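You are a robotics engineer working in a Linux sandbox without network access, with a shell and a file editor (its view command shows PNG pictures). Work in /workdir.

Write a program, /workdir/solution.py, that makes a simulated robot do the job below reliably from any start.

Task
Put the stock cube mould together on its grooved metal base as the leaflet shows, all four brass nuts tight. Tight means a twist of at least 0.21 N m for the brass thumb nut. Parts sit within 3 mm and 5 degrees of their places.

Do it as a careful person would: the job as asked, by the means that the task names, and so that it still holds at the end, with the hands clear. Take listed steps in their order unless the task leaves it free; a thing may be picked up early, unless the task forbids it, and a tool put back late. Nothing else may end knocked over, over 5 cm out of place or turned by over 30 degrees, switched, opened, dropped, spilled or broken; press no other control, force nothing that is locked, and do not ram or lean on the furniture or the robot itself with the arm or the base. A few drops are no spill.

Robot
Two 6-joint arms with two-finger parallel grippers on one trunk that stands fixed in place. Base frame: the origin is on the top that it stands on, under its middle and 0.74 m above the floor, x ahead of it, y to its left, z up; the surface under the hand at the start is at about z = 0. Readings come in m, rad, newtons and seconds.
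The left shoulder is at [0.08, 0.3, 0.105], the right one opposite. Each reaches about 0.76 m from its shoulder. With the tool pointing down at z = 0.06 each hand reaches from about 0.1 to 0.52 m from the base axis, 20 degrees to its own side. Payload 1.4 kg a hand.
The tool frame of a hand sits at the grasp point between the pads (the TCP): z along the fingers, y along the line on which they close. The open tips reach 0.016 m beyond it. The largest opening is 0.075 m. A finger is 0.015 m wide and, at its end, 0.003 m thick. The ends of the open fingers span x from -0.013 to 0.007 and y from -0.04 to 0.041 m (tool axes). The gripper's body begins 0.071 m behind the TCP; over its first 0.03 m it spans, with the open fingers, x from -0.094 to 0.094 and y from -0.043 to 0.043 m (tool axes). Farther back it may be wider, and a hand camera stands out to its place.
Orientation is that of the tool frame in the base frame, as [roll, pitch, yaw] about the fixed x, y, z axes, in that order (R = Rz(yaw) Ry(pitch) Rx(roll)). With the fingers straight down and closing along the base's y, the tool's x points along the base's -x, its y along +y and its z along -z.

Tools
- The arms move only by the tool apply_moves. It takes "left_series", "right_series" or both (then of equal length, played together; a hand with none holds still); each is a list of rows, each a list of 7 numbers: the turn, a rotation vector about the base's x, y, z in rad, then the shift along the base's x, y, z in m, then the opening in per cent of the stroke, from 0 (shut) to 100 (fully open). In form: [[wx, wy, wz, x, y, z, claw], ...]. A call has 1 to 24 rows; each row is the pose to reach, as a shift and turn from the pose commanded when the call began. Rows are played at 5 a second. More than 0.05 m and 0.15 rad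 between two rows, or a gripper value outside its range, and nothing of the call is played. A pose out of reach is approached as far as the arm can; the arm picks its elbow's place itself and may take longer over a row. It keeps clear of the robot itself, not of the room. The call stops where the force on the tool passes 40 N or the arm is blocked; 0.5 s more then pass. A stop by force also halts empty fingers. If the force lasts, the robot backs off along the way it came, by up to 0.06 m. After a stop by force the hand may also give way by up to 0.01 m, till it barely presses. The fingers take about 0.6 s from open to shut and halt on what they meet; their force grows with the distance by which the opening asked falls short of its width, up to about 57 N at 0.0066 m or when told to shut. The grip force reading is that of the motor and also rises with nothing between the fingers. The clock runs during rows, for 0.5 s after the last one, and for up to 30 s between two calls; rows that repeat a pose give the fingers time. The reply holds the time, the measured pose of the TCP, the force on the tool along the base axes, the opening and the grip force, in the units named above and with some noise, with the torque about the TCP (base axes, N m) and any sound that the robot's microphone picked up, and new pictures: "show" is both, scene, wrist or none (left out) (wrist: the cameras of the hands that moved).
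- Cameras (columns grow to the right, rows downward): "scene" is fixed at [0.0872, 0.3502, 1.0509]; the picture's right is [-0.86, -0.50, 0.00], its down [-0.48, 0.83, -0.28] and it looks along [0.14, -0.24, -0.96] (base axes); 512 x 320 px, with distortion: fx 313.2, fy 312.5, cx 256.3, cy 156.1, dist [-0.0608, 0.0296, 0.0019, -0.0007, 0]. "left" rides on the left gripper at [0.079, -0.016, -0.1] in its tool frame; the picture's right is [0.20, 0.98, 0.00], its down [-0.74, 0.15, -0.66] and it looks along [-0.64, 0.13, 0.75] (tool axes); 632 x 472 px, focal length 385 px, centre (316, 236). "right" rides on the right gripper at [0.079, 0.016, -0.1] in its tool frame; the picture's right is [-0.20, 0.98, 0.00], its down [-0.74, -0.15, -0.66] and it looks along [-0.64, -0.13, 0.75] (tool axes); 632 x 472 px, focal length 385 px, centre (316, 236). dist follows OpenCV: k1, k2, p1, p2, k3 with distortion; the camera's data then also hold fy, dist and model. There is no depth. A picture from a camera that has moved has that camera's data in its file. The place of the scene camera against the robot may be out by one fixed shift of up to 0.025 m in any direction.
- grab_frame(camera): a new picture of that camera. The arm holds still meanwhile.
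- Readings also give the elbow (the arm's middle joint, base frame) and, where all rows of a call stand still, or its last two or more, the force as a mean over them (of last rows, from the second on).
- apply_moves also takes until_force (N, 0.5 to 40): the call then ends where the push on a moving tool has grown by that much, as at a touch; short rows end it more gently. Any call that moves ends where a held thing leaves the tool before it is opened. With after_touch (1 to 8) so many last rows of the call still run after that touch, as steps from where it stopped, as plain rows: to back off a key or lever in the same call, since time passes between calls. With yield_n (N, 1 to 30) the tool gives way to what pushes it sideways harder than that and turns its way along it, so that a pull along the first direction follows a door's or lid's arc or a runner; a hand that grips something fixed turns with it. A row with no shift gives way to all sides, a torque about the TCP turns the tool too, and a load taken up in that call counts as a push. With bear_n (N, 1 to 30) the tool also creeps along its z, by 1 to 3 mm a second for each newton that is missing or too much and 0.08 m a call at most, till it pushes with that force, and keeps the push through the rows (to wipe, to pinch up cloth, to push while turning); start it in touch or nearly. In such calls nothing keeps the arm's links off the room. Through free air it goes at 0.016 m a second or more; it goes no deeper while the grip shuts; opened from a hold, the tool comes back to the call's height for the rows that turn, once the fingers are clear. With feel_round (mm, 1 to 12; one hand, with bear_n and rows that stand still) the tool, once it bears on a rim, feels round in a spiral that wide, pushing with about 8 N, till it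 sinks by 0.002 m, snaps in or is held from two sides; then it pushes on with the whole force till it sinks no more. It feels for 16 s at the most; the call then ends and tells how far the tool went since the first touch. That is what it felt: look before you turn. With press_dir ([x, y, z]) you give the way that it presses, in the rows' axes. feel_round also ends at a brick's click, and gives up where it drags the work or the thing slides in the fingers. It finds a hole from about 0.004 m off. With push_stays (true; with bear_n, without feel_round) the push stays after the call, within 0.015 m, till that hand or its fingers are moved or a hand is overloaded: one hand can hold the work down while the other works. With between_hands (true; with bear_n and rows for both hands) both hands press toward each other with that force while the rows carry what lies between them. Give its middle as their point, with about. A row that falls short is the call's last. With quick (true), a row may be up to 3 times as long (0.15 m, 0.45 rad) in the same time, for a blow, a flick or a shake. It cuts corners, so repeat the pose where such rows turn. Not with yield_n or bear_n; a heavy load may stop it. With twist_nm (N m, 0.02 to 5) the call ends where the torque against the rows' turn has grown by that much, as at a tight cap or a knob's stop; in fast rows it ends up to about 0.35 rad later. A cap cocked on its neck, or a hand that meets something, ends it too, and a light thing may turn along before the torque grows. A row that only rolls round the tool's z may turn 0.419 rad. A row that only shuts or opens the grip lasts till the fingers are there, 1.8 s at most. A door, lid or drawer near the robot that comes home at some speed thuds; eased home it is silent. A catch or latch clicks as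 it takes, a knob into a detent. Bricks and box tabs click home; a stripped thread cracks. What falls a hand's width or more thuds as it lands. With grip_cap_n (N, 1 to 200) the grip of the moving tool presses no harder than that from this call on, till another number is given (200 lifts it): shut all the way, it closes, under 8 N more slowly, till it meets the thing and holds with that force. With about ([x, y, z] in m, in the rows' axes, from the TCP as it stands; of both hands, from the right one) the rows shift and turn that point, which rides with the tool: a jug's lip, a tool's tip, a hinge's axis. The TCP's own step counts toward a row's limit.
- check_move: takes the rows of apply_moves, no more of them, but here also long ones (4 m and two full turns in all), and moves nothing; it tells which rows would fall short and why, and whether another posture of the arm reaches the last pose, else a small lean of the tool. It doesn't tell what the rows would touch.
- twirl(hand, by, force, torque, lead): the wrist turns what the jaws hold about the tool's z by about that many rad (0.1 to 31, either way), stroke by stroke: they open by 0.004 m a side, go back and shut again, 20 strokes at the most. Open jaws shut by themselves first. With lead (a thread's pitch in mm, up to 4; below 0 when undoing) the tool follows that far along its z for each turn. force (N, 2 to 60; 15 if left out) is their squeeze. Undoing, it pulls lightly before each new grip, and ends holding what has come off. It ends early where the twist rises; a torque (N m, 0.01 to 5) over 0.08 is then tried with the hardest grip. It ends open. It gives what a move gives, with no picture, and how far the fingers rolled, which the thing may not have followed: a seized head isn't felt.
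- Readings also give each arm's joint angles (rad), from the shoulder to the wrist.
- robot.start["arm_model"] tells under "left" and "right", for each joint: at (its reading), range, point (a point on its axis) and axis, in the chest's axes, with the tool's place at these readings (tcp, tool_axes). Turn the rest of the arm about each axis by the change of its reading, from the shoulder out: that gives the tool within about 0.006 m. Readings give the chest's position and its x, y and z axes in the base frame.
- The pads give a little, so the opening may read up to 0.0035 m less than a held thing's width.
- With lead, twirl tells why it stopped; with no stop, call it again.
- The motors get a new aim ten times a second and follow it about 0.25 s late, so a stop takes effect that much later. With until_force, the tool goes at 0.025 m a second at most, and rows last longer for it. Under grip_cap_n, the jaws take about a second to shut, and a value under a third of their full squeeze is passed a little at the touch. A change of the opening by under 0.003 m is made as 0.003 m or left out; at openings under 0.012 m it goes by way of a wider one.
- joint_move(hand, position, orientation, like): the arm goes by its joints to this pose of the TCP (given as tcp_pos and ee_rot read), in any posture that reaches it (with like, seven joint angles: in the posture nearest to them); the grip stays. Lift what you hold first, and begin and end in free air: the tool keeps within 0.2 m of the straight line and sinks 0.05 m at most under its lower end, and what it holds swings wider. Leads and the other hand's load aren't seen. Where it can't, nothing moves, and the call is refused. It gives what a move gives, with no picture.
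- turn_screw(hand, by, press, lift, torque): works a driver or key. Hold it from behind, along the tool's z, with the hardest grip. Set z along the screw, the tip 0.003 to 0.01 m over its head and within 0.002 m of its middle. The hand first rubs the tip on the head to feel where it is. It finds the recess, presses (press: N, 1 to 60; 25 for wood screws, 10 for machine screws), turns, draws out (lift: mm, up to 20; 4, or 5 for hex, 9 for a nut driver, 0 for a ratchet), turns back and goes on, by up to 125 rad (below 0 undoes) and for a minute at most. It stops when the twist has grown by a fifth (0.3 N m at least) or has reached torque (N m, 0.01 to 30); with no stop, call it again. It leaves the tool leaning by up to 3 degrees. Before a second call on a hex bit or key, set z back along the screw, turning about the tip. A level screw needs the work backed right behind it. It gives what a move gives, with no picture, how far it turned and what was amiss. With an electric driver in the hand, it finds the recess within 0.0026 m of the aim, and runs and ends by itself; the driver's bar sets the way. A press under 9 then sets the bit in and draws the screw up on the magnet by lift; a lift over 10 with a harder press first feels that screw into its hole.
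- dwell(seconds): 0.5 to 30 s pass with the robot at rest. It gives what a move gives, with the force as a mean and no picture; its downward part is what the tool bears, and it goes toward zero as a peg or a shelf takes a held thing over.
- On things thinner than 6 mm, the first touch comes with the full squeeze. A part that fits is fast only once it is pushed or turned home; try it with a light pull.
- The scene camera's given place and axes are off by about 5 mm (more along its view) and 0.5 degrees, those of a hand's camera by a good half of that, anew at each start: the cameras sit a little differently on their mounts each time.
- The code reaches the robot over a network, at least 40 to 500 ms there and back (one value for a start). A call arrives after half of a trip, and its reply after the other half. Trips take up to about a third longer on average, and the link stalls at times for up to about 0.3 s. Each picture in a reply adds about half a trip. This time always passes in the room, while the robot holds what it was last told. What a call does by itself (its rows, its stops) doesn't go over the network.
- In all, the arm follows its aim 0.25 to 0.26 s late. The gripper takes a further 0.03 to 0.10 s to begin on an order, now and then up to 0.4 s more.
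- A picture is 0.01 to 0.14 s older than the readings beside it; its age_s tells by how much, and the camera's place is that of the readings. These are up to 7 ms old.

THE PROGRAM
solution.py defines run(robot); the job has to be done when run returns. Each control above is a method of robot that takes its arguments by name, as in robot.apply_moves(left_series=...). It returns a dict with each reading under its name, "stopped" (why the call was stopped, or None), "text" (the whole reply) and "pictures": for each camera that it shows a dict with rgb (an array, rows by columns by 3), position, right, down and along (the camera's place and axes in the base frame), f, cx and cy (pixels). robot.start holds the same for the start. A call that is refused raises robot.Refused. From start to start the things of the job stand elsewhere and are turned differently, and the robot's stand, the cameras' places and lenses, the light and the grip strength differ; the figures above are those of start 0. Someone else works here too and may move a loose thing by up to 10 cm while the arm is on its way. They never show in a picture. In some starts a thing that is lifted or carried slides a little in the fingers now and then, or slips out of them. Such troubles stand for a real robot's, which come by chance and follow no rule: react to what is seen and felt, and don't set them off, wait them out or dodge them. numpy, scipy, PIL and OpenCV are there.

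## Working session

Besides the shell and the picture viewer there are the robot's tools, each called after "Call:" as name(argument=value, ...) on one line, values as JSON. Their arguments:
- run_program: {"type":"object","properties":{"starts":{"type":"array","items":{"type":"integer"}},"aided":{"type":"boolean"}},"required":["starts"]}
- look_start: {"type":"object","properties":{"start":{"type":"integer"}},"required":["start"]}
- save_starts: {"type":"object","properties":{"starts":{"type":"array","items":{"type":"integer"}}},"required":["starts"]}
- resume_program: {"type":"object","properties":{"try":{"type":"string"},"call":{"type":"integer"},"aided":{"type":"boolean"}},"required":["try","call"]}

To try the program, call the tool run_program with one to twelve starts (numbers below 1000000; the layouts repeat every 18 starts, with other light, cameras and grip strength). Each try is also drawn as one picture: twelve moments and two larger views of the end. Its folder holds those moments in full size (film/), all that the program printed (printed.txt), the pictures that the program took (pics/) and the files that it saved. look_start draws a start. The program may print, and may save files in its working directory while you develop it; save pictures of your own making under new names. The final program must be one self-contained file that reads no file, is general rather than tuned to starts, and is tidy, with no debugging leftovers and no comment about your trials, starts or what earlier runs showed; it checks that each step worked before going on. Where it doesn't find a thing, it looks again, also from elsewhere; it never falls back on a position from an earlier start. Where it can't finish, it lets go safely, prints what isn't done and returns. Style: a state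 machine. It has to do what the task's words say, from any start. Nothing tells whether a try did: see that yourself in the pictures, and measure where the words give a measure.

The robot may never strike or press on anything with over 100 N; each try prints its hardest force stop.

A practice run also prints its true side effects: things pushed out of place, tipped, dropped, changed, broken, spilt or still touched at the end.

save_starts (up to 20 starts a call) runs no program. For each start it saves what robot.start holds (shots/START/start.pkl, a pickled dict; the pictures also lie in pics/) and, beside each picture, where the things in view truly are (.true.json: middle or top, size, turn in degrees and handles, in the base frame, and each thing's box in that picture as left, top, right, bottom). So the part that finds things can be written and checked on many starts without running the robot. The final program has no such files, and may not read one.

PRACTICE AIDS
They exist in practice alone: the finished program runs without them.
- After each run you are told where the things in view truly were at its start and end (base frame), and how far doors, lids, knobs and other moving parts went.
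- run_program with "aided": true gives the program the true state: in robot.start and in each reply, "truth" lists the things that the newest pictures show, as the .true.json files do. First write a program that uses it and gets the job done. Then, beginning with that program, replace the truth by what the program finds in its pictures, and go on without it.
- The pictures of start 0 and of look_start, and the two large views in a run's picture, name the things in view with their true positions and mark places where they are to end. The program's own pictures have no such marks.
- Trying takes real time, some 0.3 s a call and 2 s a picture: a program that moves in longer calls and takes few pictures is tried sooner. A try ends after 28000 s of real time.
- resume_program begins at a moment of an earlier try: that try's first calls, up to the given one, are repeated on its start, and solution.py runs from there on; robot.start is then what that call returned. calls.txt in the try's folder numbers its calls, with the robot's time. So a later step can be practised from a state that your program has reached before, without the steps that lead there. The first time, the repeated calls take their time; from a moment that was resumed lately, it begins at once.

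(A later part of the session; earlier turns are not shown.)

```bash
cd /workdir && cat src/70_bench.py
```

```text
# ----------------------------------------------------------------------------------------------
# The bench: moving about, keeping an eye on the parts, finding and gripping them
# ----------------------------------------------------------------------------------------------

CARRY_HEIGHT = 0.108
SHAKEN = spread(0.003, 0.01)
SLIPPED = spread((0.004, 0.0005, 0.004), (0.01, 0.1, 0.02))
# How high over its seat a part may seem to be and still be home: about half of what it stands out when caught.
HOME = {"long slat": 0.0035, "cross slat": 0.0035, "lid": 0.0035, "bar": 0.007, "nut": 0.003}

View = collections.namedtuple("View", "hand picture q")


def eye_of(view):
    return view.hand.pose_at(view.q) @ view.hand.camera.local


def covers(shape, T, other):
    """Whether a shape lying at T covers the middle of another pose."""
    return (np.abs(apply(inverse(T), other[:3, 3])[:2]) < np.array(shape.size[:2]) / 2 + 0.006).all()


def astray(part, target):
    """How far a part's underside is off a target at most, whichever way round it fits: sideways, and upward."""
    outline, off = part.shape.outline(), inverse(where(target)) @ part.pose()
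    outline = outline[outline[:, 2] == 0]
    spin = yaw_of(off) if part.kind == "nut" else np.pi * round(yaw_of(off) / np.pi)
    shifts = apply(off @ flat(yaw=-spin), outline) - outline
    return np.abs(shifts[:, :2]).max(), shifts[:, 2].max()


def is_home(part, target):
    sideways, upward = astray(part, target)
    return sideways < 0.004 and -0.01 < upward < HOME[part.kind] and tilt_of(part.pose()) < 0.07


def play_in_seat(kind):
    if kind.endswith("slat"):
        return spread((0.0005, 0.0005, 0.0001), (0.015, 0.001, 0.003))
    if kind == "nut":
        return spread((0.0003, 0.0003, 0.001), 0.005)
    return spread((0.001, 0.001, 0.0004), (0.005, 0.005, 0.008))


def lodge(part, parent, local):
    part.seat = local
    part.put(parent, local, play_in_seat(part.kind))


class Bench:
    def __init__(self, robot):
        self.robot, self.belief = robot, Belief()
        self.hands = [Hand(robot, self.belief, side) for side in SIDES]
        self.room = Room(self.belief, self.hands)
        self.planner = Planner(self.belief, self.hands, self.room)
        self.things = {kind: [self.belief.part(kind) for _ in range(count)] for kind, (count, _) in LOOKS.items()}
        self.base = self.things["base"][0]
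        for size in ("long", "cross"):
            rack = self.things[size + " rack"][0]
            self.things[size + " slat"] = [self.belief.part(size + " slat") for _ in rack.shape.slots]
            for slat, y in zip(self.things[size + " slat"], rack.shape.slots):
                lodge(slat, rack, flat(0, y, RACK_FLOOR))
        self.hints, self.last_seen = {kind: [] for kind in SHAPES}, {}
        self.unparked = []

    def held(self):
        return next((hand.held for hand in self.hands if hand.held), None)

    def seated(self, kind):
        return [part for part in self.things[kind] if part.parent is self.base and part.seat is not None]

    def open_seats(self, kind):
        return [Target(self.base, seat, True) for seat in LEAFLET[kind]
                if all(apart(seat, part.seat) > 0.01 for part in self.seated(kind))]

    # Moving about

    @staticmethod
    def headroom(hand, T):
        """How far a hand at T has to rise for it and its load to clear all parts."""
        return max(0.0, CARRY_HEIGHT - apply(T, hand.loaded_points())[:, 2].min())

    def lifted(self, hand, T):
        return hand.clear_of_robot(raised(T, self.headroom(hand, T)))

    def park(self, but=None):
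        """Takes the empty hands out of the way."""
        for hand in [hand for hand in self.unparked if hand is not but and not hand.held]:
            self.swing(hand, hand.parked())
            self.unparked.remove(hand)

    def travel(self, hand, goal, opening=None):
        self.park(but=hand)
        if hand not in self.unparked:
            self.unparked.append(hand)
        self.swing(hand, goal, opening)

    def swing(self, hand, goal, opening=None):
        """Goes up, over and down to a pose. Empty fingers take an opening on the way."""
        up = [hand.posture(T) for T in hand.line(self.lifted(hand, hand.pose()))]
        over = self.lifted(hand, goal)
        down = [hand.posture(shifted(goal, (over - goal)[:3, 3] * share)) for share in (1, 0.5, 0)]
        first, last, points = up[-1], down[0], hand.loaded_points()
        drawn_in = hand.posture(hand.stance(0, 0.2))
        ways = []
        for stops in ([], [np.r_[last[0], first[1:]]], [np.r_[first[0], last[1:]]],
                      [np.r_[q[0], drawn_in[1:5], q[5]] for q in (first, last)]):
            stops = [first, *stops, last]
            way = [q for a, b in zip(stops, stops[1:]) for q in np.linspace(a, b, int(np.abs(b - a).max() / 0.15) + 2)[1:]]
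            gap = min(min(self.room.clearance(apply(hand.pose_at(q), points), [hand.held]), hand.leeway(q)) for q in way)
            ways.append((gap - 0.002 * len(stops), way))
            if gap > 0.012:
                break
        way = max(ways, key=lambda way: way[0])[1] + down[1:]
        claw = hand.claw if opening is None or hand.held else 100 * opening / STROKE
        hand.follow(up + way, [hand.claw] * len(up) + [claw] * len(way))

    def rise(self, hand):
        """Draws a hand straight up out of the work."""
        if (height := min(0.04, self.headroom(hand, hand.pose()))) > 0.005:
            hand.go(raised(hand.pose(), height), 0.012)

    def retreat(self, hand):
        """Gets a hand clear after a mishap. It keeps only a part that it truly carries."""
        if hand.held:
            hand.open_to(0, 3)
            if hand.opening < 0.002:
                self.forget(hand.held)
                hand.held = None
        if hand.held is None and hand.claw == 0:
            hand.relax()
            hand.open_to(hand.opening + 0.014, 2, grip_cap_n=200)
        if self.held() is not hand.held and apart(hand.pose(), self.held().pose()) < 0.1:
            hand.go(hand.pose() @ flat(z=-0.05), 0.012)
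        self.rise(hand)

    # Keeping an eye on the parts

    def in_view(self, hand):
        """The known parts near a hand, with those that sit in something set back to their seats."""
        parts = [part for part in self.belief.known() if apart(part.root().pose(), hand.pose()) < 0.36]
        for part in parts:
            if part.seat is not None:
                lodge(part, part.parent, part.seat)
        return parts

    def sight(self, hand, *need, doubts=(), alone=(), may_hide=None):
        """Takes a picture in which the parts in need, with all that they are in or hold, have to be as believed."""
        picture, held = hand.look(), [hand.held] if hand.held else []
        if held and hand.opening < 0.002:
            raise Lost(hand.held)
        groups = [self.belief.family(part) for part in need] + [[part] for part in (*alone, *held)]
        parts = list(dict.fromkeys(self.in_view(hand) + sum(groups, [])))
        doubts = [{hand: SHAKEN, **{part: SLIPPED / 2 for part in held}}, *({part: 2 * SLIPPED} for part in held),
                  *doubts, {hand: 2.5 * SHAKEN}]
        return self.belief.observe(picture, hand.camera, parts, groups, doubts, may_hide)

    def watch(self, hand, part, may_hide=None):
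        """Looks at the held part, if any, and at a part that someone may have moved, if any."""
        root = part and part.root()
        if part and self.sight(hand, part, alone={part} - {root}, doubts=[{root: lying(0.012, 0.15)}], may_hide=may_hide):
            return
        if hand.held and not self.sight(hand):
            raise Lost(hand.held)
        if part:
            raise Lost(part if part is not root and self.sight(hand, root) else root)

    def recount(self, picture, hand, rack):
        """Slots look alike, so a rack is also tried one slot to either side. Gives the match that is kept."""
        before, results = self.belief.save(), []
        for slots in (0, -1, 1):
            rack.local = rack.local @ flat(y=slots * np.diff(rack.shape.slots)[0])
            match = Match.of(self.belief.learn(picture, hand.camera, self.belief.family(rack)).values())
            results.append((match.evidence() - 12 * abs(slots), match, self.belief.save() if slots else before))
            self.belief.restore(before)
        _, match, saved = max(results, key=lambda result: result[0])
        self.belief.restore(saved)
        return match

    @staticmethod
    def aim(hand, goal, look, rounds=2, **bounds):
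        """Looks and corrects until the tool is at goal(), which changes with each look."""
        for _ in range(rounds):
            look()
            if not hand.settle(goal(), **bounds):
                return

    # Finding parts

    def missing(self):
        return [kind for kind, things in self.things.items() if any(part.local is None for part in things)]

    def forget(self, part):
        self.last_seen[part], self.hints[part.kind] = part.pose(), []
        part.parent = part.local = part.seat = None

    def lost(self, kind):
        """The missing parts of a kind that have been seen before."""
        return [part for part in self.things[kind] if part.local is None and part in self.last_seen]

    def may_have_fallen(self, kind):
        return kind in GRIPS and bool(self.lost(kind))

    def taken(self, T):
        """Whether a known part lies at this place."""
        return any(covers(part.shape, part.pose(), T) for part in self.belief.parts if part.on_table())

    def sightings(self, picture, eye, kind):
        added = {part.shape.colour: 0.7 for part in self.belief.family(self.things[kind][0])} if kind == "base" else {}
        return sightings(picture, eye, kind, {**added, **LOOKS[kind][1]}) if kind in LOOKS else []

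    def confirm(self, view, kind, place):
        """Takes a missing part to lie near a place if its edges show there."""
        hand, part = view.hand, next(part for part in self.things[kind] if part.local is None)
        yaws = (0.0, np.pi) if part in self.last_seen and len(self.belief.family(part)) > 1 else (0.0,)
        others, before, results = self.in_view(hand), self.belief.save(), []
        for yaw in yaws:
            part.put(None, place @ flat(yaw=yaw), lying(0.014, 0.12))
            family = self.belief.family(part)
            matches = self.belief.observe(view.picture, hand.camera, others + family, [family], [{hand: SHAKEN}])
            if matches and kind.endswith("rack"):
                matches = [self.recount(view.picture, hand, part)]
            found, doubt, after = part.local, self.belief.doubt(part, hand.camera), self.belief.save()
            self.belief.restore(before)
            shows = matches and matches[0].good(0.62 if kind == "nut" else 0.7, 40)
            if shows and doubt[:2].max() < 0.004 and not self.taken(found):
                results.append((matches[0].edges, after))
        if results:
            self.belief.restore(max(results, key=lambda result: result[0])[1])
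            for other in self.belief.known("bar", "nut"):
                if other is not part and other.on_table() and covers(part.shape, part.local, other.pose()):
                    self.forget(other)

    @staticmethod
    def view(hand):
        return View(hand, hand.look(), hand.q)

    def review(self, views):
        """Learns what some views show of the known parts."""
        for view in views:
            view.hand.recall(view.q)
            if known := self.in_view(view.hand):
                self.belief.observe(view.picture, view.hand.camera, known, [known], [{view.hand: SHAKEN}])

    def seek(self, view, kind, fresh):
        """Tries the hints for a kind of part that a view's fresh sightings bear out."""
        view.hand.recall(view.q)
        tried, hints = [], self.hints[kind] + [(0.7, self.last_seen[part]) for part in self.lost(kind)]
        for _, place in sorted(hints, key=lambda hint: -hint[0]):
            outline = apply(inverse(eye_of(view)) @ place, SHAPES[kind].outline())
            shown = view.picture.lookup(view.picture.free, view.picture.pixels(outline)).mean() > 0.65
            backed = any(apart(place, T) < 0.05 and merit > 0.55 for merit, T in fresh)
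            repeated = any(apart(place, T) < 0.02 and abs(wrap(yaw_of(place) - yaw_of(T), np.pi)) < 0.2 for T in tried)
            if kind in self.missing() and shown and backed and not repeated and not self.taken(place) and len(tried) < 4:
                tried.append(place)
                self.confirm(view, kind, place)

    def hunt(self, views, part, place):
        """Looks round a place for a part that may lie any way up, or may have dropped into a seat or a slot.

        If something like the part shows, but not well in every view, it gives that pose as a lead.
        """
        hunt, shape, others = Hunt(self.room, part.shape), part.shape, self.belief.known(part.kind)
        for view in views:
            self.review([view])
            hunt.add(view.picture, view.hand.camera, self.in_view(view.hand))
        targets = self.planner.slots(part) + (self.open_seats(part.kind) if self.base.local is not None else [])
        guesses = [*hunt.likeliest(place, 6), place, self.last_seen[part], *(T for _, T in self.hints[part.kind])]
        guesses = [T for guess in guesses for T in (guess, overturned(shape, guess))] + [where(target) for target in targets]
        results = []

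        def attempt(guess):
            part.put(None, guess, spread(0.003, 0.06))
            matches = []
            for view in views[1:] + views:
                view.hand.recall(view.q)
                parts = list(dict.fromkeys([part, *self.in_view(view.hand)]))
                matches.append(self.belief.learn(view.picture, view.hand.camera, parts)[part])
            matches, merit = matches[-len(views):], hunt.merit_of(part.local)
            match = Match.of(matches)
            alone = all(np.linalg.norm(apply(part.local - other.pose(), hunt.middle)) > 0.008 for other in others)
            sure = match.good(0.7) and all(match.good(0.45, 18) for match in matches)
            results.append((alone * match.good(0.6, 60) * (merit > 0.25) * match.evidence(), sure))
            return results[-1][0]

        if not self.belief.settle_on(sorted(guesses, key=hunt.merit_of)[-12:], attempt):
            return None
        T = plainest(part.kind, part.local)
        if not max(results)[1]:
            part.local = None
            return T
        if home := next((target for target in targets if is_home(part, target)), None):
            lodge(part, home.parent, home.local)
        elif apply(T, shape.outline())[:, 2].max() < shape.size[2] + 0.003 and tilt_of(T) < 0.15:
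            part.put(None, flat(*T[:2, 3], 0, yaw_of(T)), lying(0.002, 0.03))
        else:
            part.put(None, T, spread(0.002, 0.03))
        return None

    def discover(self, views, hunted=None, place=None):
        """Looks for the missing parts in some views, the large ones first, and charts the table. Gives the hunt's lead."""
        postures = [hand.q for hand in self.hands]
        self.review(views)
        for kind in self.missing():
            seen = [(view, fresh) for view in views if (fresh := self.sightings(view.picture, eye_of(view), kind))]
            for view, fresh in sorted(seen, key=lambda pair: -pair[1][0][0]):
                self.hints[kind] += fresh
                if kind in self.missing() and not self.may_have_fallen(kind):
                    self.seek(view, kind, fresh)
            if len(views) > 1 and kind not in self.missing():
                self.review([view for view, _ in seen])
        lead = hunted and self.hunt(views, hunted, place)
        self.room.chart([(view.picture, eye_of(view)) for view in views])
        for hand, q in zip(self.hands, postures):
            hand.recall(q)
        return lead

    def glance(self, data):
        """Takes hints from a picture of the scene camera."""
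        picture = Picture(data)
        for kind in self.missing():
            self.hints[kind] += self.sightings(picture, picture.place, kind)

    def sweep(self, radius=0.14, spin=0.0):
        """Swings the hands over the table, looking for parts and mapping what is in the way."""
        views = []
        for hand in self.lookouts():
            for heading in np.linspace(-1.25 if radius < 0.16 else -0.8, PARKED if radius < 0.16 else 0.7, 7):
                with contextlib.suppress(OutOfReach):
                    self.travel(hand, hand.stance(heading, radius, spin * hand.outward), STROKE)
                    views.append(self.view(hand))
        self.discover(views)

    def lookouts(self):
        """The hands to search with: a hand that holds something is not put aside."""
        return [hand for hand in self.hands if hand.held] or self.hands

    def vantages(self, T, back=0.03, height=0.135, hands=None):
        """Hands and poses from which a place can be seen well, the easiest first."""
        options = []
        for hand in hands or self.lookouts():
            for spin, tilt in itertools.product((0, -0.8, 0.8, -1.6, 1.6), (0, 0.2, 0.4)):
                yaw = hand.heading_to(T) + spin
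                view = self.lifted(hand, tool_down(flat(*T[:2, 3], height, yaw)[:3] @ (-back - 0.2 * tilt, 0, 0, 1), yaw, tilt))
                x, y, z = apply(inverse(view @ hand.camera.local), T[:3, 3])
                off_centre = max(0, y / z - 0.15, abs(x) / z - 0.5)
                cost = self.planner.strain(hand, view, 0, STROKE, hand.held) + tilt + 0.3 * abs(spin) + 6 * off_centre
                if cost < BEARABLE:
                    options.append((cost + self.planner.aversion(hand, view), hand, view))
        return [option[1:] for option in sorted(options, key=lambda option: option[0])]

    def visit(self, kind, place, follow_up=True):
        """Takes a closer look at a place, from three sides if a part may have fallen there."""
        hunted, views = self.lost(kind)[0] if self.may_have_fallen(kind) else None, []
        for hand, view in self.vantages(flat(*place[:2, 3]), 0.03 + SHAPES[kind].size[0] / 5):
            if len(views) < (3 if hunted else 1) and all(apart(view @ hand.camera.local, eye_of(other)) > 0.05 for other in views):
                with contextlib.suppress(OutOfReach):
                    self.travel(hand, view, STROKE)
                views.append(self.view(hand))
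        if views and (lead := self.discover(views, hunted, place)) is not None and follow_up:
            self.visit(kind, lead, False)

    def visit_hints(self, kind, radius=0.0):
        """Visits where a missing kind of part was last seen, or a ring round that, and where something like it showed."""
        angles = self.belief.random.uniform(0, 2 * np.pi) + np.arange(3 if radius else 1) * 2 * np.pi / 3
        for place, angle in itertools.product([self.last_seen[part] for part in self.lost(kind)], angles):
            if kind in self.missing():
                self.visit(kind, shifted(place, radius * turn(EZ * angle)[0]))
        for _ in range(3):
            hints = [hint for hint in self.hints[kind] if not self.taken(hint[1])]
            if kind not in self.missing() or not hints:
                return
            place = max(hints, key=lambda hint: hint[0])[1]
            self.visit(kind, place)
            self.hints[kind] = [hint for hint in self.hints[kind] if apart(hint[1], place) > 0.03]

    # Gripping

    def pick(self, plan):
        hand, part, grip = plan.hand, plan.part, plan.grip
        above = apply(inverse(grip.tips), part.shape.outline())[:, 2].max() + 0.009

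        def goal(height=0.0):
            return attitude(part) @ flat(yaw=plan.spin) @ shifted(grip.tool, height * grip.tips[:3, 2])

        def look():
            self.watch(hand, part)

        planned = part.pose()
        self.travel(hand, goal(0.06 if plan.meeting is None else STAND_OFF), grip.opening)
        look()
        if part.root().kind.endswith("rack"):
            self.recount(hand.picture, hand, part.root())
        if apart(planned, part.pose()) > 0.03:
            raise Setback(f"the {part.kind} has been moved")
        hand.go(goal(above))
        self.aim(hand, lambda: goal(above), look, side=0.002, height=0.003, lean=0.03, yaw=0.03)
        hand.go(goal())
        self.aim(hand, goal, look, side=0.0015, height=0.002, lean=0.025, yaw=0.025)
        hand.open_to(0, 2)
        if abs(hand.opening - grip.width) > 0.003:
            hand.open_to(grip.opening, 2)
            raise Setback(f"the fingers didn't close on the {part.kind} as they should")
        part.seat, hand.held, hand.grip = None, part, grip
        part.put(hand, inverse(hand.pose()) @ attitude(part) @ flat(yaw=plan.spin),
                 spread((0.0008, 0.0015, 0.0008), (0.025, 0.015, 0.025)))

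    def hand_over(self, plan):
        """Offers a held part to the plan's hand, and lets go once that has it."""
        giver = plan.part.parent
        self.rise(giver)
        self.watch(giver, None)
        self.travel(giver, plan.meeting @ inverse(plan.part.local))
        self.watch(giver, None)
        self.pick(plan)
        giver.held = None
        self.retreat(giver)
        self.park()
```

```bash
cd /workdir && cat src/76_screw.py src/80_job.py src/50_table.py
```

```text
# ----------------------------------------------------------------------------------------------
# Turning a nut on its stud
# ----------------------------------------------------------------------------------------------

# Twists as the wrist reads them (N m), which is about 0.1 more than the nut bears.
SNUG, FIRM, TIGHT = 0.2, 0.3, 0.42


class Screwing:
    def __init__(self, bench, nut):
        self.bench, self.nut = bench, nut
        self.hand, self.grip, self.yaws = bench.planner.strokes(nut)

    def goal(self, yaw, height=0.0):
        return raised(flat(*self.nut.pose()[:3, 3], yaw) @ self.grip.tool, height)

    def look(self):
        nut = self.nut
        if not self.bench.sight(self.hand, nut, alone=[nut], doubts=[{nut: spread((0, 0, 0.003), 0)}]):
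            self.bench.watch(self.hand, nut)
        nut.seat = flat(*nut.seat[:2, 3], np.clip(nut.local[2, 3], BAR_TOP, NUT_START))

    def approach(self):
        middle = np.median(self.yaws)
        self.bench.travel(self.hand, self.goal(middle, 0.025), self.grip.opening)
        self.look()
        self.hand.go(self.goal(middle))

    def wind_up(self):
        """Swings the open fingers back to where a stroke begins, and centres them on the nut."""
        hand, yaws = self.hand, self.yaws
        now = wrap(yaw_of(hand.pose() @ inverse(self.grip.tool)) - yaws.mean()) + yaws.mean()
        hand.trace([self.goal(yaw) for yaw in yaws[yaws >= min(now, yaws[0])][::3][::-1]], speed=3)
        self.bench.aim(hand, lambda: self.goal(yaws[0]), self.look, side=0.0025, height=0.002, lean=0.03, yaw=0.1)

    def let_go(self):
        self.hand.relax()
        self.hand.open_to(self.grip.opening, 2, grip_cap_n=200)

    def run_down(self):
        """Spins the nut down to just over its bar, with a light grip."""
        self.approach()
        for _ in range(int(70 / np.ptp(self.yaws))):
            self.wind_up()
            if self.nut.seat[2, 3] < BAR_TOP + 0.0013:
                return
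            self.hand.open_to(0, 3, grip_cap_n=25)
            self.hand.trace([self.goal(yaw) for yaw in self.yaws[::-3][::-1]], speed=3, touch=True)
            self.let_go()
        raise Setback("the nut doesn't run down")

    def twist(self):
        hand = self.hand
        return (hand.torque + np.cross(hand.pose()[:3, 3] - self.nut.pose()[:3, 3], hand.force))[2]

    def tighten(self):
        """Turns the nut on with the hardest grip, a bit at a time, until it holds against the resting wrist.

        Weak fingers slip before the twist reads tight; then a long run of firm readings will do.
        """
        self.approach()
        firm = 0
        for _ in range(int(32 / np.ptp(self.yaws))):
            self.wind_up()
            self.hand.open_to(0, 3, grip_cap_n=200)
            yaws, count = self.yaws[1:], 2
            while len(yaws):
                self.hand.trace([self.goal(yaw) for yaw in yaws[:count]], touch=True)
                twist = self.twist()
                firm += twist > FIRM
                if twist > TIGHT or firm > 8:
                    self.let_go()
                    return
                yaws, count = yaws[count:], 3 if firm or twist > SNUG else 8
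            self.let_go()
        raise Setback("the nut doesn't get tight")


# ----------------------------------------------------------------------------------------------
# The job
# ----------------------------------------------------------------------------------------------

# Sweeps of the hands (radius and spin), each of which shows the table from another side.
SWEEPS = ((0.22, 0.0), (0.2, -1.4), (0.14, 0.0), (0.2, 1.4))
PATIENCE = 12
# Where the machine goes on to when one of its last states fails.
WAY_OUT = {"give_up": "set_down", "set_down": "clear", "clear": "report"}


class Job:
    """The state machine. Each state is a method that gives the name of the next one."""

    def __init__(self, robot):
        self.robot, self.bench = robot, Bench(robot)
        self.state = "survey"
        self.kind = self.wanted = self.plan = self.fitting = self.trouble = None
        self.detours = self.searches = self.sweeps = 0
        self.rounds = collections.Counter()

    def run(self):
        while self.state:
            try:
                self.state = getattr(self, self.state)()
            except (Setback, self.robot.Refused) as trouble:
                print(f"{self.state}: {trouble}")
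                self.trouble, self.detours = trouble, self.detours + 1
                self.state = WAY_OUT.get(self.state, "give_up" if self.detours > PATIENCE else "recover")

    def survey(self):
        for hand in self.bench.hands:
            hand.calibrate(self.robot.start["pictures"][hand.side])
        self.bench.glance(self.robot.start["pictures"]["scene"])
        self.bench.sweep()
        for kind in self.bench.missing():
            self.bench.visit_hints(kind)
        return "choose"

    def choose(self):
        """Finds the step that is due. A part that stays missing waits, as the others of its kind may be hiding it."""
        bench = self.bench
        self.kind = next((kind for kind in LEAFLET if bench.open_seats(kind)), None)
        needed = [bench.base] if bench.held() or not self.kind else [bench.base, *(part.root() for part in bench.things[self.kind])]
        self.wanted = next((thing.kind for thing in needed if thing.local is None), None)
        if self.wanted == "base" or self.wanted and (self.searches < 2 or not self.at_hand()):
            return "search"
        return "consider" if self.kind else "screw"

    def at_hand(self):
        return [part for part in self.bench.belief.known(self.kind) if part not in self.bench.seated(self.kind)]

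    def search(self):
        bench = self.bench
        bench.park()
        bench.glance(self.robot.grab_frame(camera="scene")["pictures"]["scene"])
        bench.visit_hints(self.wanted)
        if self.wanted in bench.missing():
            self.sweeps += 1
            if self.wanted in LOOKS:
                bench.sweep(*SWEEPS[(self.sweeps - 1) % len(SWEEPS)])
            bench.visit_hints(self.wanted, 0.09 + 0.07 * (self.searches % 3))
        if self.wanted in bench.missing():
            self.searches += 1
            raise Setback(f"a {self.wanted} is still missing")
        return "choose"

    def consider(self):
        """Plans the next move. What is held comes first, then what lies loose on the base."""
        bench, held = self.bench, self.bench.held()
        parts = [held] if held else self.at_hand()
        parts = [part for part in parts if covers(bench.base.shape, bench.base.pose(), part.pose())] or parts
        seats = sorted(bench.open_seats(self.kind), key=lambda seat: -apart(where(seat), parts[0].root().pose()))
        seats = [seat for seat in seats if astray(parts[0], seat)[0] < 0.014] or seats
        plan = parts[0].kind == self.kind and bench.planner.plan(parts, seats[:1] if self.kind.endswith("slat") else seats)
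        self.plan = plan or held and bench.planner.aside(held)
        if not self.plan:
            raise Setback(f"no way was found to bring a {self.kind} to its place")
        self.fitting = Fitting(bench, self.plan)
        if not held:
            return "pick"
        return "carry" if self.plan.meeting is None else "hand_over"

    def pick(self):
        self.bench.pick(self.plan)
        return "consider" if self.plan.grip in SIDE_GRIPS[self.kind] else "carry"

    def hand_over(self):
        self.bench.hand_over(self.plan)
        return "carry"

    def carry(self):
        if not self.fitting.interlocked():
            self.fitting.carry()
        return "fit"

    def fit(self):
        self.fitting.fit()
        return "release"

    def release(self):
        self.fitting.release()
        return "inspect"

    def inspect(self):
        self.fitting.inspect()
        if self.plan.target.seat:
            return "progress"
        self.detours += 1
        return "give_up" if self.detours > PATIENCE else "choose"

    def screw(self):
        """Goes round the nuts three times: to run them down, to tighten them, and to make sure that they stayed tight."""
        nut = min(self.bench.seated("nut"), key=lambda nut: (self.rounds[nut], nut.pose()[1, 3]))
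        if self.rounds[nut] == 3:
            return "clear"
        if self.rounds[nut] == 0:
            Screwing(self.bench, nut).run_down()
        else:
            Screwing(self.bench, nut).tighten()
        self.rounds[nut] += 1
        return "progress"

    def progress(self):
        self.detours = self.searches = 0
        self.bench.planner.mishaps.clear()
        return "choose"

    def recover(self):
        bench = self.bench
        bench.planner.mishaps += [(hand, hand.pose()) for hand in bench.unparked]
        if bench.held() and self.fitting.interlocked():
            return "release"
        if isinstance(self.trouble, Lost) and self.trouble.part is bench.held():
            self.trouble.part.loosen(2 * SLIPPED)
        elif isinstance(self.trouble, Lost):
            bench.forget(self.trouble.part)
        for hand in bench.unparked:
            bench.retreat(hand)
        return "choose"

    def give_up(self):
        """Puts a part that is still held into a rack or onto the table."""
        bench = self.bench
        if bench.held() and not self.fitting.interlocked():
            for hand in bench.unparked:
                bench.retreat(hand)
            bench.park()
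            plan = bench.held() and bench.planner.aside(bench.held())
            if not plan:
                return "set_down"
            self.fitting = Fitting(bench, plan)
            self.fitting.carry()
            self.fitting.fit()
        if bench.held():
            self.fitting.release()
        return "clear"

    def set_down(self):
        """Lowers a part that couldn't be put away until it touches something."""
        if part := self.bench.held():
            hand = part.parent
            hand.go(raised(hand.pose(), -apply(hand.pose(), hand.loaded_points())[:, 2].min()), 0.005, until_force=6)
        return "clear"

    def clear(self):
        for hand in self.bench.unparked:
            hand.held = None
            self.bench.retreat(hand)
        self.bench.park()
        return "report"

    def report(self):
        undone = [f"{count} x {kind} not in place" for kind in LEAFLET if (count := len(self.bench.open_seats(kind)))]
        if loose := sum(self.rounds[nut] < 2 for nut in self.bench.things["nut"]):
            undone.append(f"{loose} x nut not tight")
        print("Not done: " + ", ".join(undone) if undone else "The mould is together and its four nuts are tight.")


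def run(robot):
    Job(robot).run()


# ----------------------------------------------------------------------------------------------
# The table seen from above: where parts seem to lie, and where there is room
# ----------------------------------------------------------------------------------------------

CELL = 0.004
CORNER = np.array([-0.12, -0.76])
CELLS = np.stack(np.meshgrid(np.arange(206), np.arange(380), indexing="ij"), -1) * CELL + CORNER
# For each thing that lies on the table: how many there are, and how much of it each colour may cover.
LOOKS = {"base": (1, {GREY: 1.0, DARK: 0.15}), "lid": (1, {GREEN: 1.0}),
         "cross rack": (1, {ORANGE: 0.8, WOOD: 0.55, BRASS: 0.3}), "long rack": (1, {WOOD: 0.7, GREY: 0.5, DARK: 0.25}),
         "bar": (2, {WOOD: 1.0, ORANGE: 0.5}), "nut": (4, {BRASS: 1.0, ORANGE: 0.3, WOOD: 0.3})}


def overhead(picture, eye, height):
    """The picture's colour shares on a level plane; zero where it doesn't see that plane well."""
    points = np.dstack([CELLS, np.full(CELLS.shape[:2], height)])
    local = apply(inverse(eye), points)
    steep = (local[..., 2] > 0.05) & (np.linalg.norm(CELLS - eye[:2, 3], axis=2) < 2.4 * eye[2, 3])
    return (picture.lookup(picture.colours(), picture.pixels(local)) * steep[..., None]).astype(np.float32)


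def stencils(kind, yaw, cell):
    """Weights for the cells that a part covers and for those round it."""
    length, width, height = SHAPES[kind].size
    count = int((np.hypot(length, width) / 2 + 0.025) / cell)
    offsets = np.stack(np.meshgrid(*[np.arange(-count, count + 1) * cell] * 2, indexing="ij"), -1) @ turn(EZ * yaw)[:2, :2]
    if kind == "nut":
        outside = np.linalg.norm(offsets, axis=2) - NUT_RADIUS
    else:
        outside = (np.abs(offsets) - (length / 2, width / 2)).max(2)
    inner, outer = np.clip(-outside / CELL, 0, 1), np.clip(2 - np.abs(outside - 0.008 - height / 3) / CELL, 0, 1)
    return (inner / inner.sum()).astype(np.float32), (outer / outer.sum()).astype(np.float32)


def sightings(picture, eye, kind, caps):
    """Where things of a kind seem to lie: their merits and poses, the best first."""
    scale = 1 if kind in ("bar", "nut") else 2
    shares, cells = (cv2.resize(layers, None, fx=1 / scale, fy=1 / scale, interpolation=cv2.INTER_LINEAR)
                     for layers in (overhead(picture, eye, 0.7 * SHAPES[kind].size[2]), CELLS))
    own = shares[..., list(caps)]
    if (own.sum(2) > 0.5).sum() < 6:
        return []
    seen = shares.sum(2)
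    rows, columns = (slice(max(0, k.min() - 12), k.max() + 12) for k in np.nonzero(seen))
    inside = np.dstack([seen, own])[rows, columns]
    outside = np.dstack([seen, seen - shares[..., TABLE] + 2 * own.sum(2)])[rows, columns]
    yaws = np.linspace(0, np.pi, {"nut": 1, "bar": 36}.get(kind, 24), endpoint=False)
    merits = []
    for yaw in yaws:
        inner, outer = (cv2.filter2D(layers, -1, stencil, borderType=cv2.BORDER_CONSTANT)
                        for layers, stencil in zip((inside, outside), stencils(kind, yaw, scale * CELL)))
        cover = np.minimum(inner[..., 1:] / (0.85 * inner[..., :1] + 0.15), list(caps.values())).sum(2)
        merits.append(cover - (outer[..., 1] / 3 + 0.15 * (1 - outer[..., 0])) / (0.85 * outer[..., 0] + 0.15))
    merit, best = np.max(merits, 0), np.argmax(merits, 0)
    cells, found = cells[rows, columns], []
    while merit.max() > 0.4 and len(found) < LOOKS[kind][0] + 2:
        at = np.unravel_index(merit.argmax(), merit.shape)
        place = flat(*cells[at], 0, yaws[best[at]])
        found.append((float(merit[at]), place))
        local = np.abs((cells - cells[at]) @ place[:2, :2])
        merit[(local < np.array(SHAPES[kind].size[:2]) / 2 + 0.012).all(2)] = 0
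    return found


def cells_of(points):
    return tuple(np.clip(((points[:, :2] - CORNER) / CELL).round().astype(int), 0, np.array(CELLS.shape[:2]) - 1).T)


def disc(radius):
    return cv2.getStructuringElement(cv2.MORPH_ELLIPSE, (2 * int(radius / CELL) + 1,) * 2)


class Room:
    """What is in the way: the parts, the robot's own posts, and whatever didn't look like bare table."""

    def __init__(self, belief, hands):
        self.belief = belief
        self.feet = [hand.chain.foot[:2] for hand in hands]
        self.bare = np.zeros(CELLS.shape[:2], np.uint8)
        self.covered, self.heights = self.bare.copy(), np.zeros(CELLS.shape[:2])

    def chart(self, views):
        """Maps the table from pictures and their eyes. Unknown things, such as the leaflet, count as steep hills."""
        for part in filter(Frame.on_table, self.belief.parts):
            local = np.abs((CELLS - part.pose()[:2, 3]) @ part.pose()[:2, :2])
            self.covered |= (local < np.array(part.shape.size[:2]) / 2).all(2)
        for picture, eye in views:
            self.bare |= cv2.morphologyEx(np.uint8(overhead(picture, eye, 0.0)[..., TABLE] > 0.5), cv2.MORPH_OPEN, disc(0.008))
        self.bare = cv2.morphologyEx(self.bare | self.covered, cv2.MORPH_CLOSE, disc(0.008))
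        level = self.bare | cv2.dilate(self.covered, disc(0.02))
        for foot in self.feet:
            level |= np.linalg.norm(CELLS - foot, axis=2) < 0.2
        self.heights = np.minimum(2 * CELL * cv2.distanceTransform(1 - level, cv2.DIST_L2, 3), 0.3)

    def clearance(self, points, ignore=()):
        """The least distance from some points to anything but the table and the parts to ignore."""
        heights = self.heights[cells_of(points)]
        gaps = [0.05, np.where(heights > 0.015, (points[:, 2] - heights) / 2, 1).min(),
                np.linalg.norm(points[:, :2], axis=1).min() - 0.07]
        gaps += [np.maximum(np.linalg.norm(points[:, :2] - foot, axis=1) - 0.055, points[:, 2] - 0.08).min() for foot in self.feet]
        for part in self.belief.known():
            if part not in ignore:
                local = apply(inverse(part.pose()), points)
                solids = part.shape.solids
                near = ((local > solids[:, 0].min(0) - 0.025) & (local < solids[:, 1].max(0) + 0.025)).all(1)
                if near.any():
                    gaps.append(part.shape.gap(local[near]).min())
        return min(gaps)

    def vacant(self, part, T):
        """Whether a part could lie at T with some room round it."""
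        outline = apply(T, part.shape.outline())
        around = np.vstack([outline + shift for shift in 0.012 * np.array([EX, -EX, EY, -EY])])
        return self.bare[cells_of(around)].all() and self.clearance(outline, [part]) > 0.02
```

```bash
cd /workdir && cat dev/dbg.py dev/rp.py dev/ed.py dev/mk.sh dev/lg.sh; ls runs; du -sh runs; df -h /workdir | tail -1; cat /tmp/t.py
```

```text
"""Development wrapper round Job: logging, overlays, checkpoints."""
from dv import *
import core, os, pickle, time, sys, traceback
from rec import Rec
np.set_printoptions(precision=1,suppress=True,linewidth=220)
mm=lambda v:np.asarray(v)*1000
class G: job=None; f=None; off=0; ov=True; stop=None; t0=time.time()
def log(*a):
    print(f'[{G.job.robot._n-1+G.off}]',*a,file=G.f); G.f.flush()
def name(p): return f'{p.kind}#{p.belief.parts.index(p)}' if p in p.belief.parts else 'fingers'
def truth(part,reply):
    ts=[u for u in reply.get('truth') or [] if part.kind.split()[0] in u['name'] and part.kind.split()[-1] in u['name']]
    if not ts or part.root().local is None: return ''
    c=apply(part.pose(),EZ*part.shape.size[2]/2); t=min(ts,key=lambda u:np.linalg.norm(np.array(u['centre'])-c))
    if np.linalg.norm(np.array(t['centre'])-c)>0.04: return ''
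    b=[u for u in reply['truth'] if u['name']=='mould base']
    if b: G.base=flat(*b[0]['centre'][:2],0,np.radians(b[0]['yaw']))
    r=mm(apply(inverse(G.base),t['centre'])) if hasattr(G,'base') else ''
    return f"TRUTH {t['centre']} inbase {r} yaw {t['yaw']} tilt {t['tilt']} {t['foot_top_z']}"
_read=Hand.read
def read(s,reply): _read(s,reply); s.reply=reply; s.grip_force=reply[s.side+'_grasp_force']
Hand.read=read
_learn=Belief.learn
def learn(s,picture,camera,parts):
    m=_learn(s,picture,camera,parts); G.ms.append(m); return m
Belief.learn=learn
_obs=Belief.observe
def observe(s,picture,camera,parts,need,*a,**k):
    G.ms=[]; t=time.time(); r=_obs(s,picture,camera,parts,need,*a,**k); h=camera.parent
    txt=' | '.join(' '.join('%s%d:%.2f'%(g[0].kind[0] if g[0].kind else 'f',*(lambda x:(x.points,x.edges))(Match.of([m[p] for p in g]))) for g in need) for m in G.ms)
    log('   obs',h.side[0],'OK' if r else 'FAIL',txt,f'{time.time()-t:.1f}s','F',h.force,'op',round(h.opening*1000,1))
    if G.ov:
        n=G.job.robot._n-1+G.off; cv2.imwrite(f'ov/{n:04d}.jpg',overlay(s,picture,camera,parts,scale=1.5)[:580])
    j=G.job
    if r:
        poor=[f'{name(p)}:{m.points:.0f}:{m.edges:.2f}' for p,m in max(G.ms,key=lambda m:Match.of(m.values()).share()).items() if m.points>25 and m.edges<0.6]
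        if poor: log('      POOR',*poor)
    if h.held and j.fitting is not None and j.state in('carry','fit'):
        log('      rel',mm(twist_of(inverse(where(j.fitting.target))@h.held.pose())),truth(h.held,h.reply))
    return r
Belief.observe=observe
def wrapm(cls,n,after):
    f=getattr(cls,n)
    def g(s,*a,**k):
        t=time.time(); r=f(s,*a,**k); after(s,r,time.time()-t,*a,**k); return r
    setattr(cls,n,g)
wrapm(Bench,'swing',lambda s,r,t,h,goal,*a:log('  travel',h.side,mm(h.miss(goal))))
wrapm(Hand,'go',lambda s,r,t,goal,*a,**k:log('  go',mm(s.miss(goal)),'F',s.force))
wrapm(Hand,'settle',lambda s,r,t,goal,*a,**k:r and log('  settle',r,mm(s.miss(goal))))
wrapm(Hand,'open_to',lambda s,r,t,w,*a,**k:log('  open',w,'->',s.opening,s.grip_force,'F',s.force,'T',mm(s.torque)))
def traced(s,r,t,poses,**k):
    if 'pushes' in k or 'speed' in k or k.get('touch'): log('  trace' if 'pushes' in k else '  step',mm(s.miss(poses[-1])),'F',s.force,'T',mm(s.torque),truth(s.held,s.reply) if s.held else '',r or '')
wrapm(Hand,'trace',traced)
wrapm(Planner,'plan',lambda s,r,t,*a:log('PLAN',r and (float(round(r.cost,2)),r.hand.side,name(r.part),'tilt',float(round(r.grip.tilt,2)),mm(r.grip.tips[:3,3]),'seat' if r.target.seat else 'RELAY','SIDE'*(r.grip in SIDE_GRIPS[r.part.kind]),'MEET'*(r.meeting is not None),mm(r.target.local[:3,3])),f'{t:.1f}s'))
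wrapm(Planner,'strokes',lambda s,r,t,*a:log('STROKES',r[0].side,'tilt',round(r[1].tilt,2),'span',round(np.ptp(r[2]),2),f'{t:.1f}s'))
wrapm(Fitting,'inspect',lambda s,r,t:log('INSPECT',name(s.part),mm(twist_of(inverse(s.target.local)@G.last_local.get(s.part,s.part.local))),truth(s.part,s.hand.reply)))
wrapm(Screwing,'twist',lambda s,r,t:log('  TWIST',s.nut.belief.parts.index(s.nut),G.job.rounds[s.nut],round(1000*r),round(1000*s.hand.torque[2])))
wrapm(Bench,'confirm',lambda s,r,t,v,kind,place:log('  confirm',kind,mm(place[:2,3]),[mm(p.local[:2,3]) for p in s.things[kind] if p.local is not None]))
G.last_local={}
_recount=Bench.recount
def recount(s,p,h,rack):
    G.ms=[]; r=_recount(s,p,h,rack); log('  recount',*['%d:%.2f'%(m.points,m.edges) for m in (Match.of(x.values()) for x in G.ms)],'->','%.2f'%r.edges); return r
Bench.recount=recount
_sight=Bench.sight
def sight(s,hand,*a,**k):
    r=_sight(s,hand,*a,**k)
    for p in k.get('alone',()):
        G.last_local[p]=p.local
        if G.job.state=='screw': log('      nut',mm(p.local[:3,3]),truth(p,hand.reply))
    return r
Bench.sight=sight
def checkpoint(j):
    r=j.robot; holders=[j,j.bench,*j.bench.hands]; keep=[h.reply for h in j.bench.hands]; tr=getattr(j,'trouble',None); j.trouble=None
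    for o in holders: o.robot=None
    pics=[h.picture for h in j.bench.hands]
    for h in j.bench.hands: h.reply=h.picture=None
    pickle.dump(j,open(f'ck/{r._n-1+G.off:04d}.pkl','wb'))
    for o in holders: o.robot=r
    for h,k,p in zip(j.bench.hands,keep,pics): h.reply=k; h.picture=p
    j.trouble=tr
_hunt=Bench.hunt
def describe(part,T):
    return f"mid {mm(apply(T,EZ*part.shape.size[2]/2))} x {T[:3,0]*100} z {T[:3,2]*100}"
def hunt(s,views,part,place):
    t=time.time(); so=s.belief.settle_on; mo=Hunt.merit_of
    def merit_of(h,T): G.merit=mo(h,T); return G.merit
    def settle_on(options,attempt,least=0.0):
        def a(o):
            G.ms=[]; m=attempt(o); ms=[x[part] for x in G.ms[-len(views):]]
            log('     cand %.2f'%m,'merit %.2f'%G.merit,*['%d:%.2f'%(x.points,x.edges) for x in ms],describe(part,part.local)); return m
        return so(options,a,least)
    s.belief.settle_on=settle_on; Hunt.merit_of=merit_of
    try: lead=_hunt(s,views,part,place)
    finally: del s.belief.settle_on; Hunt.merit_of=mo
    found=part.local is not None
    log('HUNT',name(part),mm(place[:2,3]),f'{time.time()-t:.0f}s',found and (describe(part,part.pose()),part.parent and part.parent.kind,bool(part.on_table()),truth(part,views[-1].hand.reply)))
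    if G.ov:
        keep=s.belief.save(); qs=[h.q for h in s.hands]; ims=[]
        for v in views:
            v.hand.recall(v.q); ps=s.in_view(v.hand)
            if ps: _learn(s.belief,v.picture,v.hand.camera,ps)
            ims.append(overlay(s.belief,v.picture,v.hand.camera,[part] if found else [],scale=1.5)[:580])
        sheet(ims,3,f'ov/hunt{G.job.robot._n-1+G.off:04d}.jpg'); s.belief.restore(keep)
        for h,q in zip(s.hands,qs): h.q=q
    if lead is not None: log('LEAD',describe(part,lead))
    return lead
Bench.hunt=hunt
wrapm(Bench,'forget',lambda s,r,t,part:log('FORGET',name(part),mm(s.last_seen[part][:3,3])))
class Stop(Exception): pass
LIMIT=9000
def stated(n):
    f=getattr(Job,n)
    def g(s):
        log('STATE',n,f'{time.time()-G.t0:.0f}s')
        if n not in('recover','progress','choose'): checkpoint(s)
        if n in('recover','give_up'): log('LAST',[h.reply['text'][-300:] for h in s.bench.hands if h in s.bench.unparked])
        if G.stop and G.stop(s) or time.time()-G.t0>LIMIT: raise Stop()
        try: return f(s)
        except (Setback,s.robot.Refused) as e: log('SETBACK',e); raise
    setattr(Job,n,g)
for n in [n for n,f in vars(Job).items() if callable(f) and f.__code__.co_argcount==1 and n not in('run','at_hand')]: stated(n)
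def begin(robot,resume=None,stop=None,ov=True):
    for d in ('ov','ck'): os.makedirs(d,exist_ok=True)
    G.f=open('dbg.txt','w'); G.stop=stop; G.ov=ov; r=Rec(robot)
    if resume:
        j=pickle.load(open(resume,'rb')); G.off=int(os.path.basename(resume)[:4])
        for o in [j,j.bench,*j.bench.hands]: o.robot=r
        for h in j.bench.hands: h.reply=robot.start
        for p in j.bench.belief.parts: p.shape=SHAPES[p.kind]
    else: j=Job(r)
    G.job=j; return j
def main(robot,**k):
    j=begin(robot,**k)
    try: j.run()
    except Stop: print('stopped by dev')
    except Exception: log('CRASH',traceback.format_exc()); print('CRASH',traceback.format_exc()[-200:])
"""Offline replay: feeds the logged replies of a run to a checkpointed job."""
from dv import *
import core, pickle, rec
np.set_printoptions(precision=1,suppress=True,linewidth=200)
mm=lambda v:np.asarray(v)*1000
class Halt(Exception): pass
class Fake:
    class Refused(Exception): pass
    def __init__(s,d,n):
        s.d=d; s.L={e[0]:e for e in rec.load(d) if e[1]!='note'}; s.n=n; s.start=s.get(0); s.halt=10**9
    def get(s,n):
        r=dict(s.L[n][3]); r['pictures']={c:rec.picture(s.d,p) for c,p in r.get('pictures',{}).items()}; return r
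    def __getattr__(s,name):
        def call(**kw):
            if s.n>=s.halt: raise Halt()
            s.n+=1; return s.get(s.n)
        return call
def job(run,n):
    d='/workdir/runs/'+run; r=Fake(d,n)
    if n==0: return Job(r)
    j=pickle.load(open(f'{d}/ck/{n:04d}.pkl','rb'))
    for o in [j,j.bench,*j.bench.hands]: o.robot=r
    for h in j.bench.hands: h.reply=r.get(n)
    return fix(j)
def fix(j):
    for p in j.bench.belief.parts: p.shape=SHAPES[p.kind]
    for h in j.bench.hands:
        if not hasattr(h,'command'): h.command=h.q+h.slack
        if h.held: h.grip=next((g for g in GRIPS[h.held.kind]+SIDE_GRIPS[h.held.kind] if np.allclose(g.tool,h.grip.tool)),h.grip)
    return j
def until_observe(j,n):
    """Runs the job up to the observation of call n; gives its arguments."""
    o=Belief.observe; got=[]
    def f(s,*a,**k):
        if j.robot.n>=n: got.append(a); raise Halt()
        return o(s,*a,**k)
    Belief.observe=f
    try: j.run()
    except Halt: pass
    Belief.observe=o
    return got[0]
def sub(f,a,b,n=1):
    f='/workdir/'+f; s=open(f).read(); assert s.count(a)>=1,(f,a); assert n==0 or s.count(a)==n,(f,a,s.count(a)); open(f,'w').write(s.replace(a,b))

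def cut(f,a,b,new):
    f='/workdir/'+f; s=open(f).read(); i=s.index(a); j=s.index(b,i) if b else len(s); open(f,'w').write(s[:i]+new+s[j:])
#!/bin/bash
# usage: mk.sh 'stop expression' [checkpoint file] ; writes the dev solution.py
cd /workdir; python3 dev/build.py
R=None; [ -n "$2" ] && R="'/workdir/runs/$2'"
cat > solution.py <<F
import sys; sys.path.insert(0,'/workdir/dev')
import dbg
def run(robot): dbg.main(robot,resume=$R,stop=lambda j:$1)
F
#!/bin/bash
# lg.sh run from to [pattern]
awk -v a=$2 -v b=$3 '{n=substr($1,2)+0} n>=a&&n<=b' /workdir/runs/$1/dbg.txt | grep -v LAST | grep "${4:-.}" | sed 's/TRUTH \[[^]]*\]//; s/  */ /g; s/array//g; s/\[ /[/g' | cut -c1-${W:-170}
002_start1
003_start0
004_start0
005_start1
006_start0
007_start0
008_start0
009_start0
010_start0
011_start0
012_start0
013_start0
013_start1
013_start2
013_start3
013_start4
013_start5
013_start6
013_start7
013_start8
014_start0
014_start7
015_start0
016_start0
017_start0
017_start1
017_start2
017_start3
018_start9
019_start0
019_start1
019_start2
019_start3
019_start4
019_start5
020_start10
020_start11
020_start12
020_start2
020_start4
020_start5
020_start6
020_start7
020_start8
020_start9
022_start13
022_start16
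022_start22
022_start26
023_start8
024_start8
025_start108
025_start109
025_start110
025_start111
025_start112
025_start113
025_start114
025_start115
025_start119
025_start121
025_start122
025_start123
026_start180
026_start181
026_start183
026_start184
026_start185
026_start186
026_start187
026_start188
026_start190
026_start194
026_start195
026_start197
027_start186
027_start187
027_start190
027_start195
027_start197
027_start213
8.1G	runs
/dev/vda        252G   11G   72G  13% /
import sys; sys.path.insert(0,'/workdir/dev')
from rp import *
import time
Hand.barred=lambda s,T:s.leeway(s.solve(T)[0])<0.008
j=job('027_start195',723); b=j.bench
for p in b.belief.parts+[h.camera for h in b.hands]: p.pivot=np.eye(4)
n=b.belief.parts[6]
print(mm(b.base.pose()[:3,3]))
for x,y in ((.5,.13),(.5,.15),(.49,.17),(.51,.17),(.48,.11),(.52,.11)):
    n.put(None,plainest('nut',overturned(n.shape,flat(x,y))@pose(turn(EY*.01),0)),spread(.002,.03))
    t=time.time(); p=b.planner.plan([n],b.open_seats('nut'))
    if not p: print(x,y,None); continue
    T=attitude(n)@flat(yaw=p.spin)@p.grip.tool; P=p.hand.points(p.grip.opening); W=apply(T,P)
    g=np.array([b.room.clearance(w[None],[n]) for w in W]); k=np.argsort(g)[:3]
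    print(x,y,f'{time.time()-t:.0f}s cost {p.cost:.1f}',p.hand.side,'tilt',p.grip.tilt,'yaw %.2f'%yaw_of(T),[(mm(P[i]),round(g[i]*1000,1)) for i in k])
```

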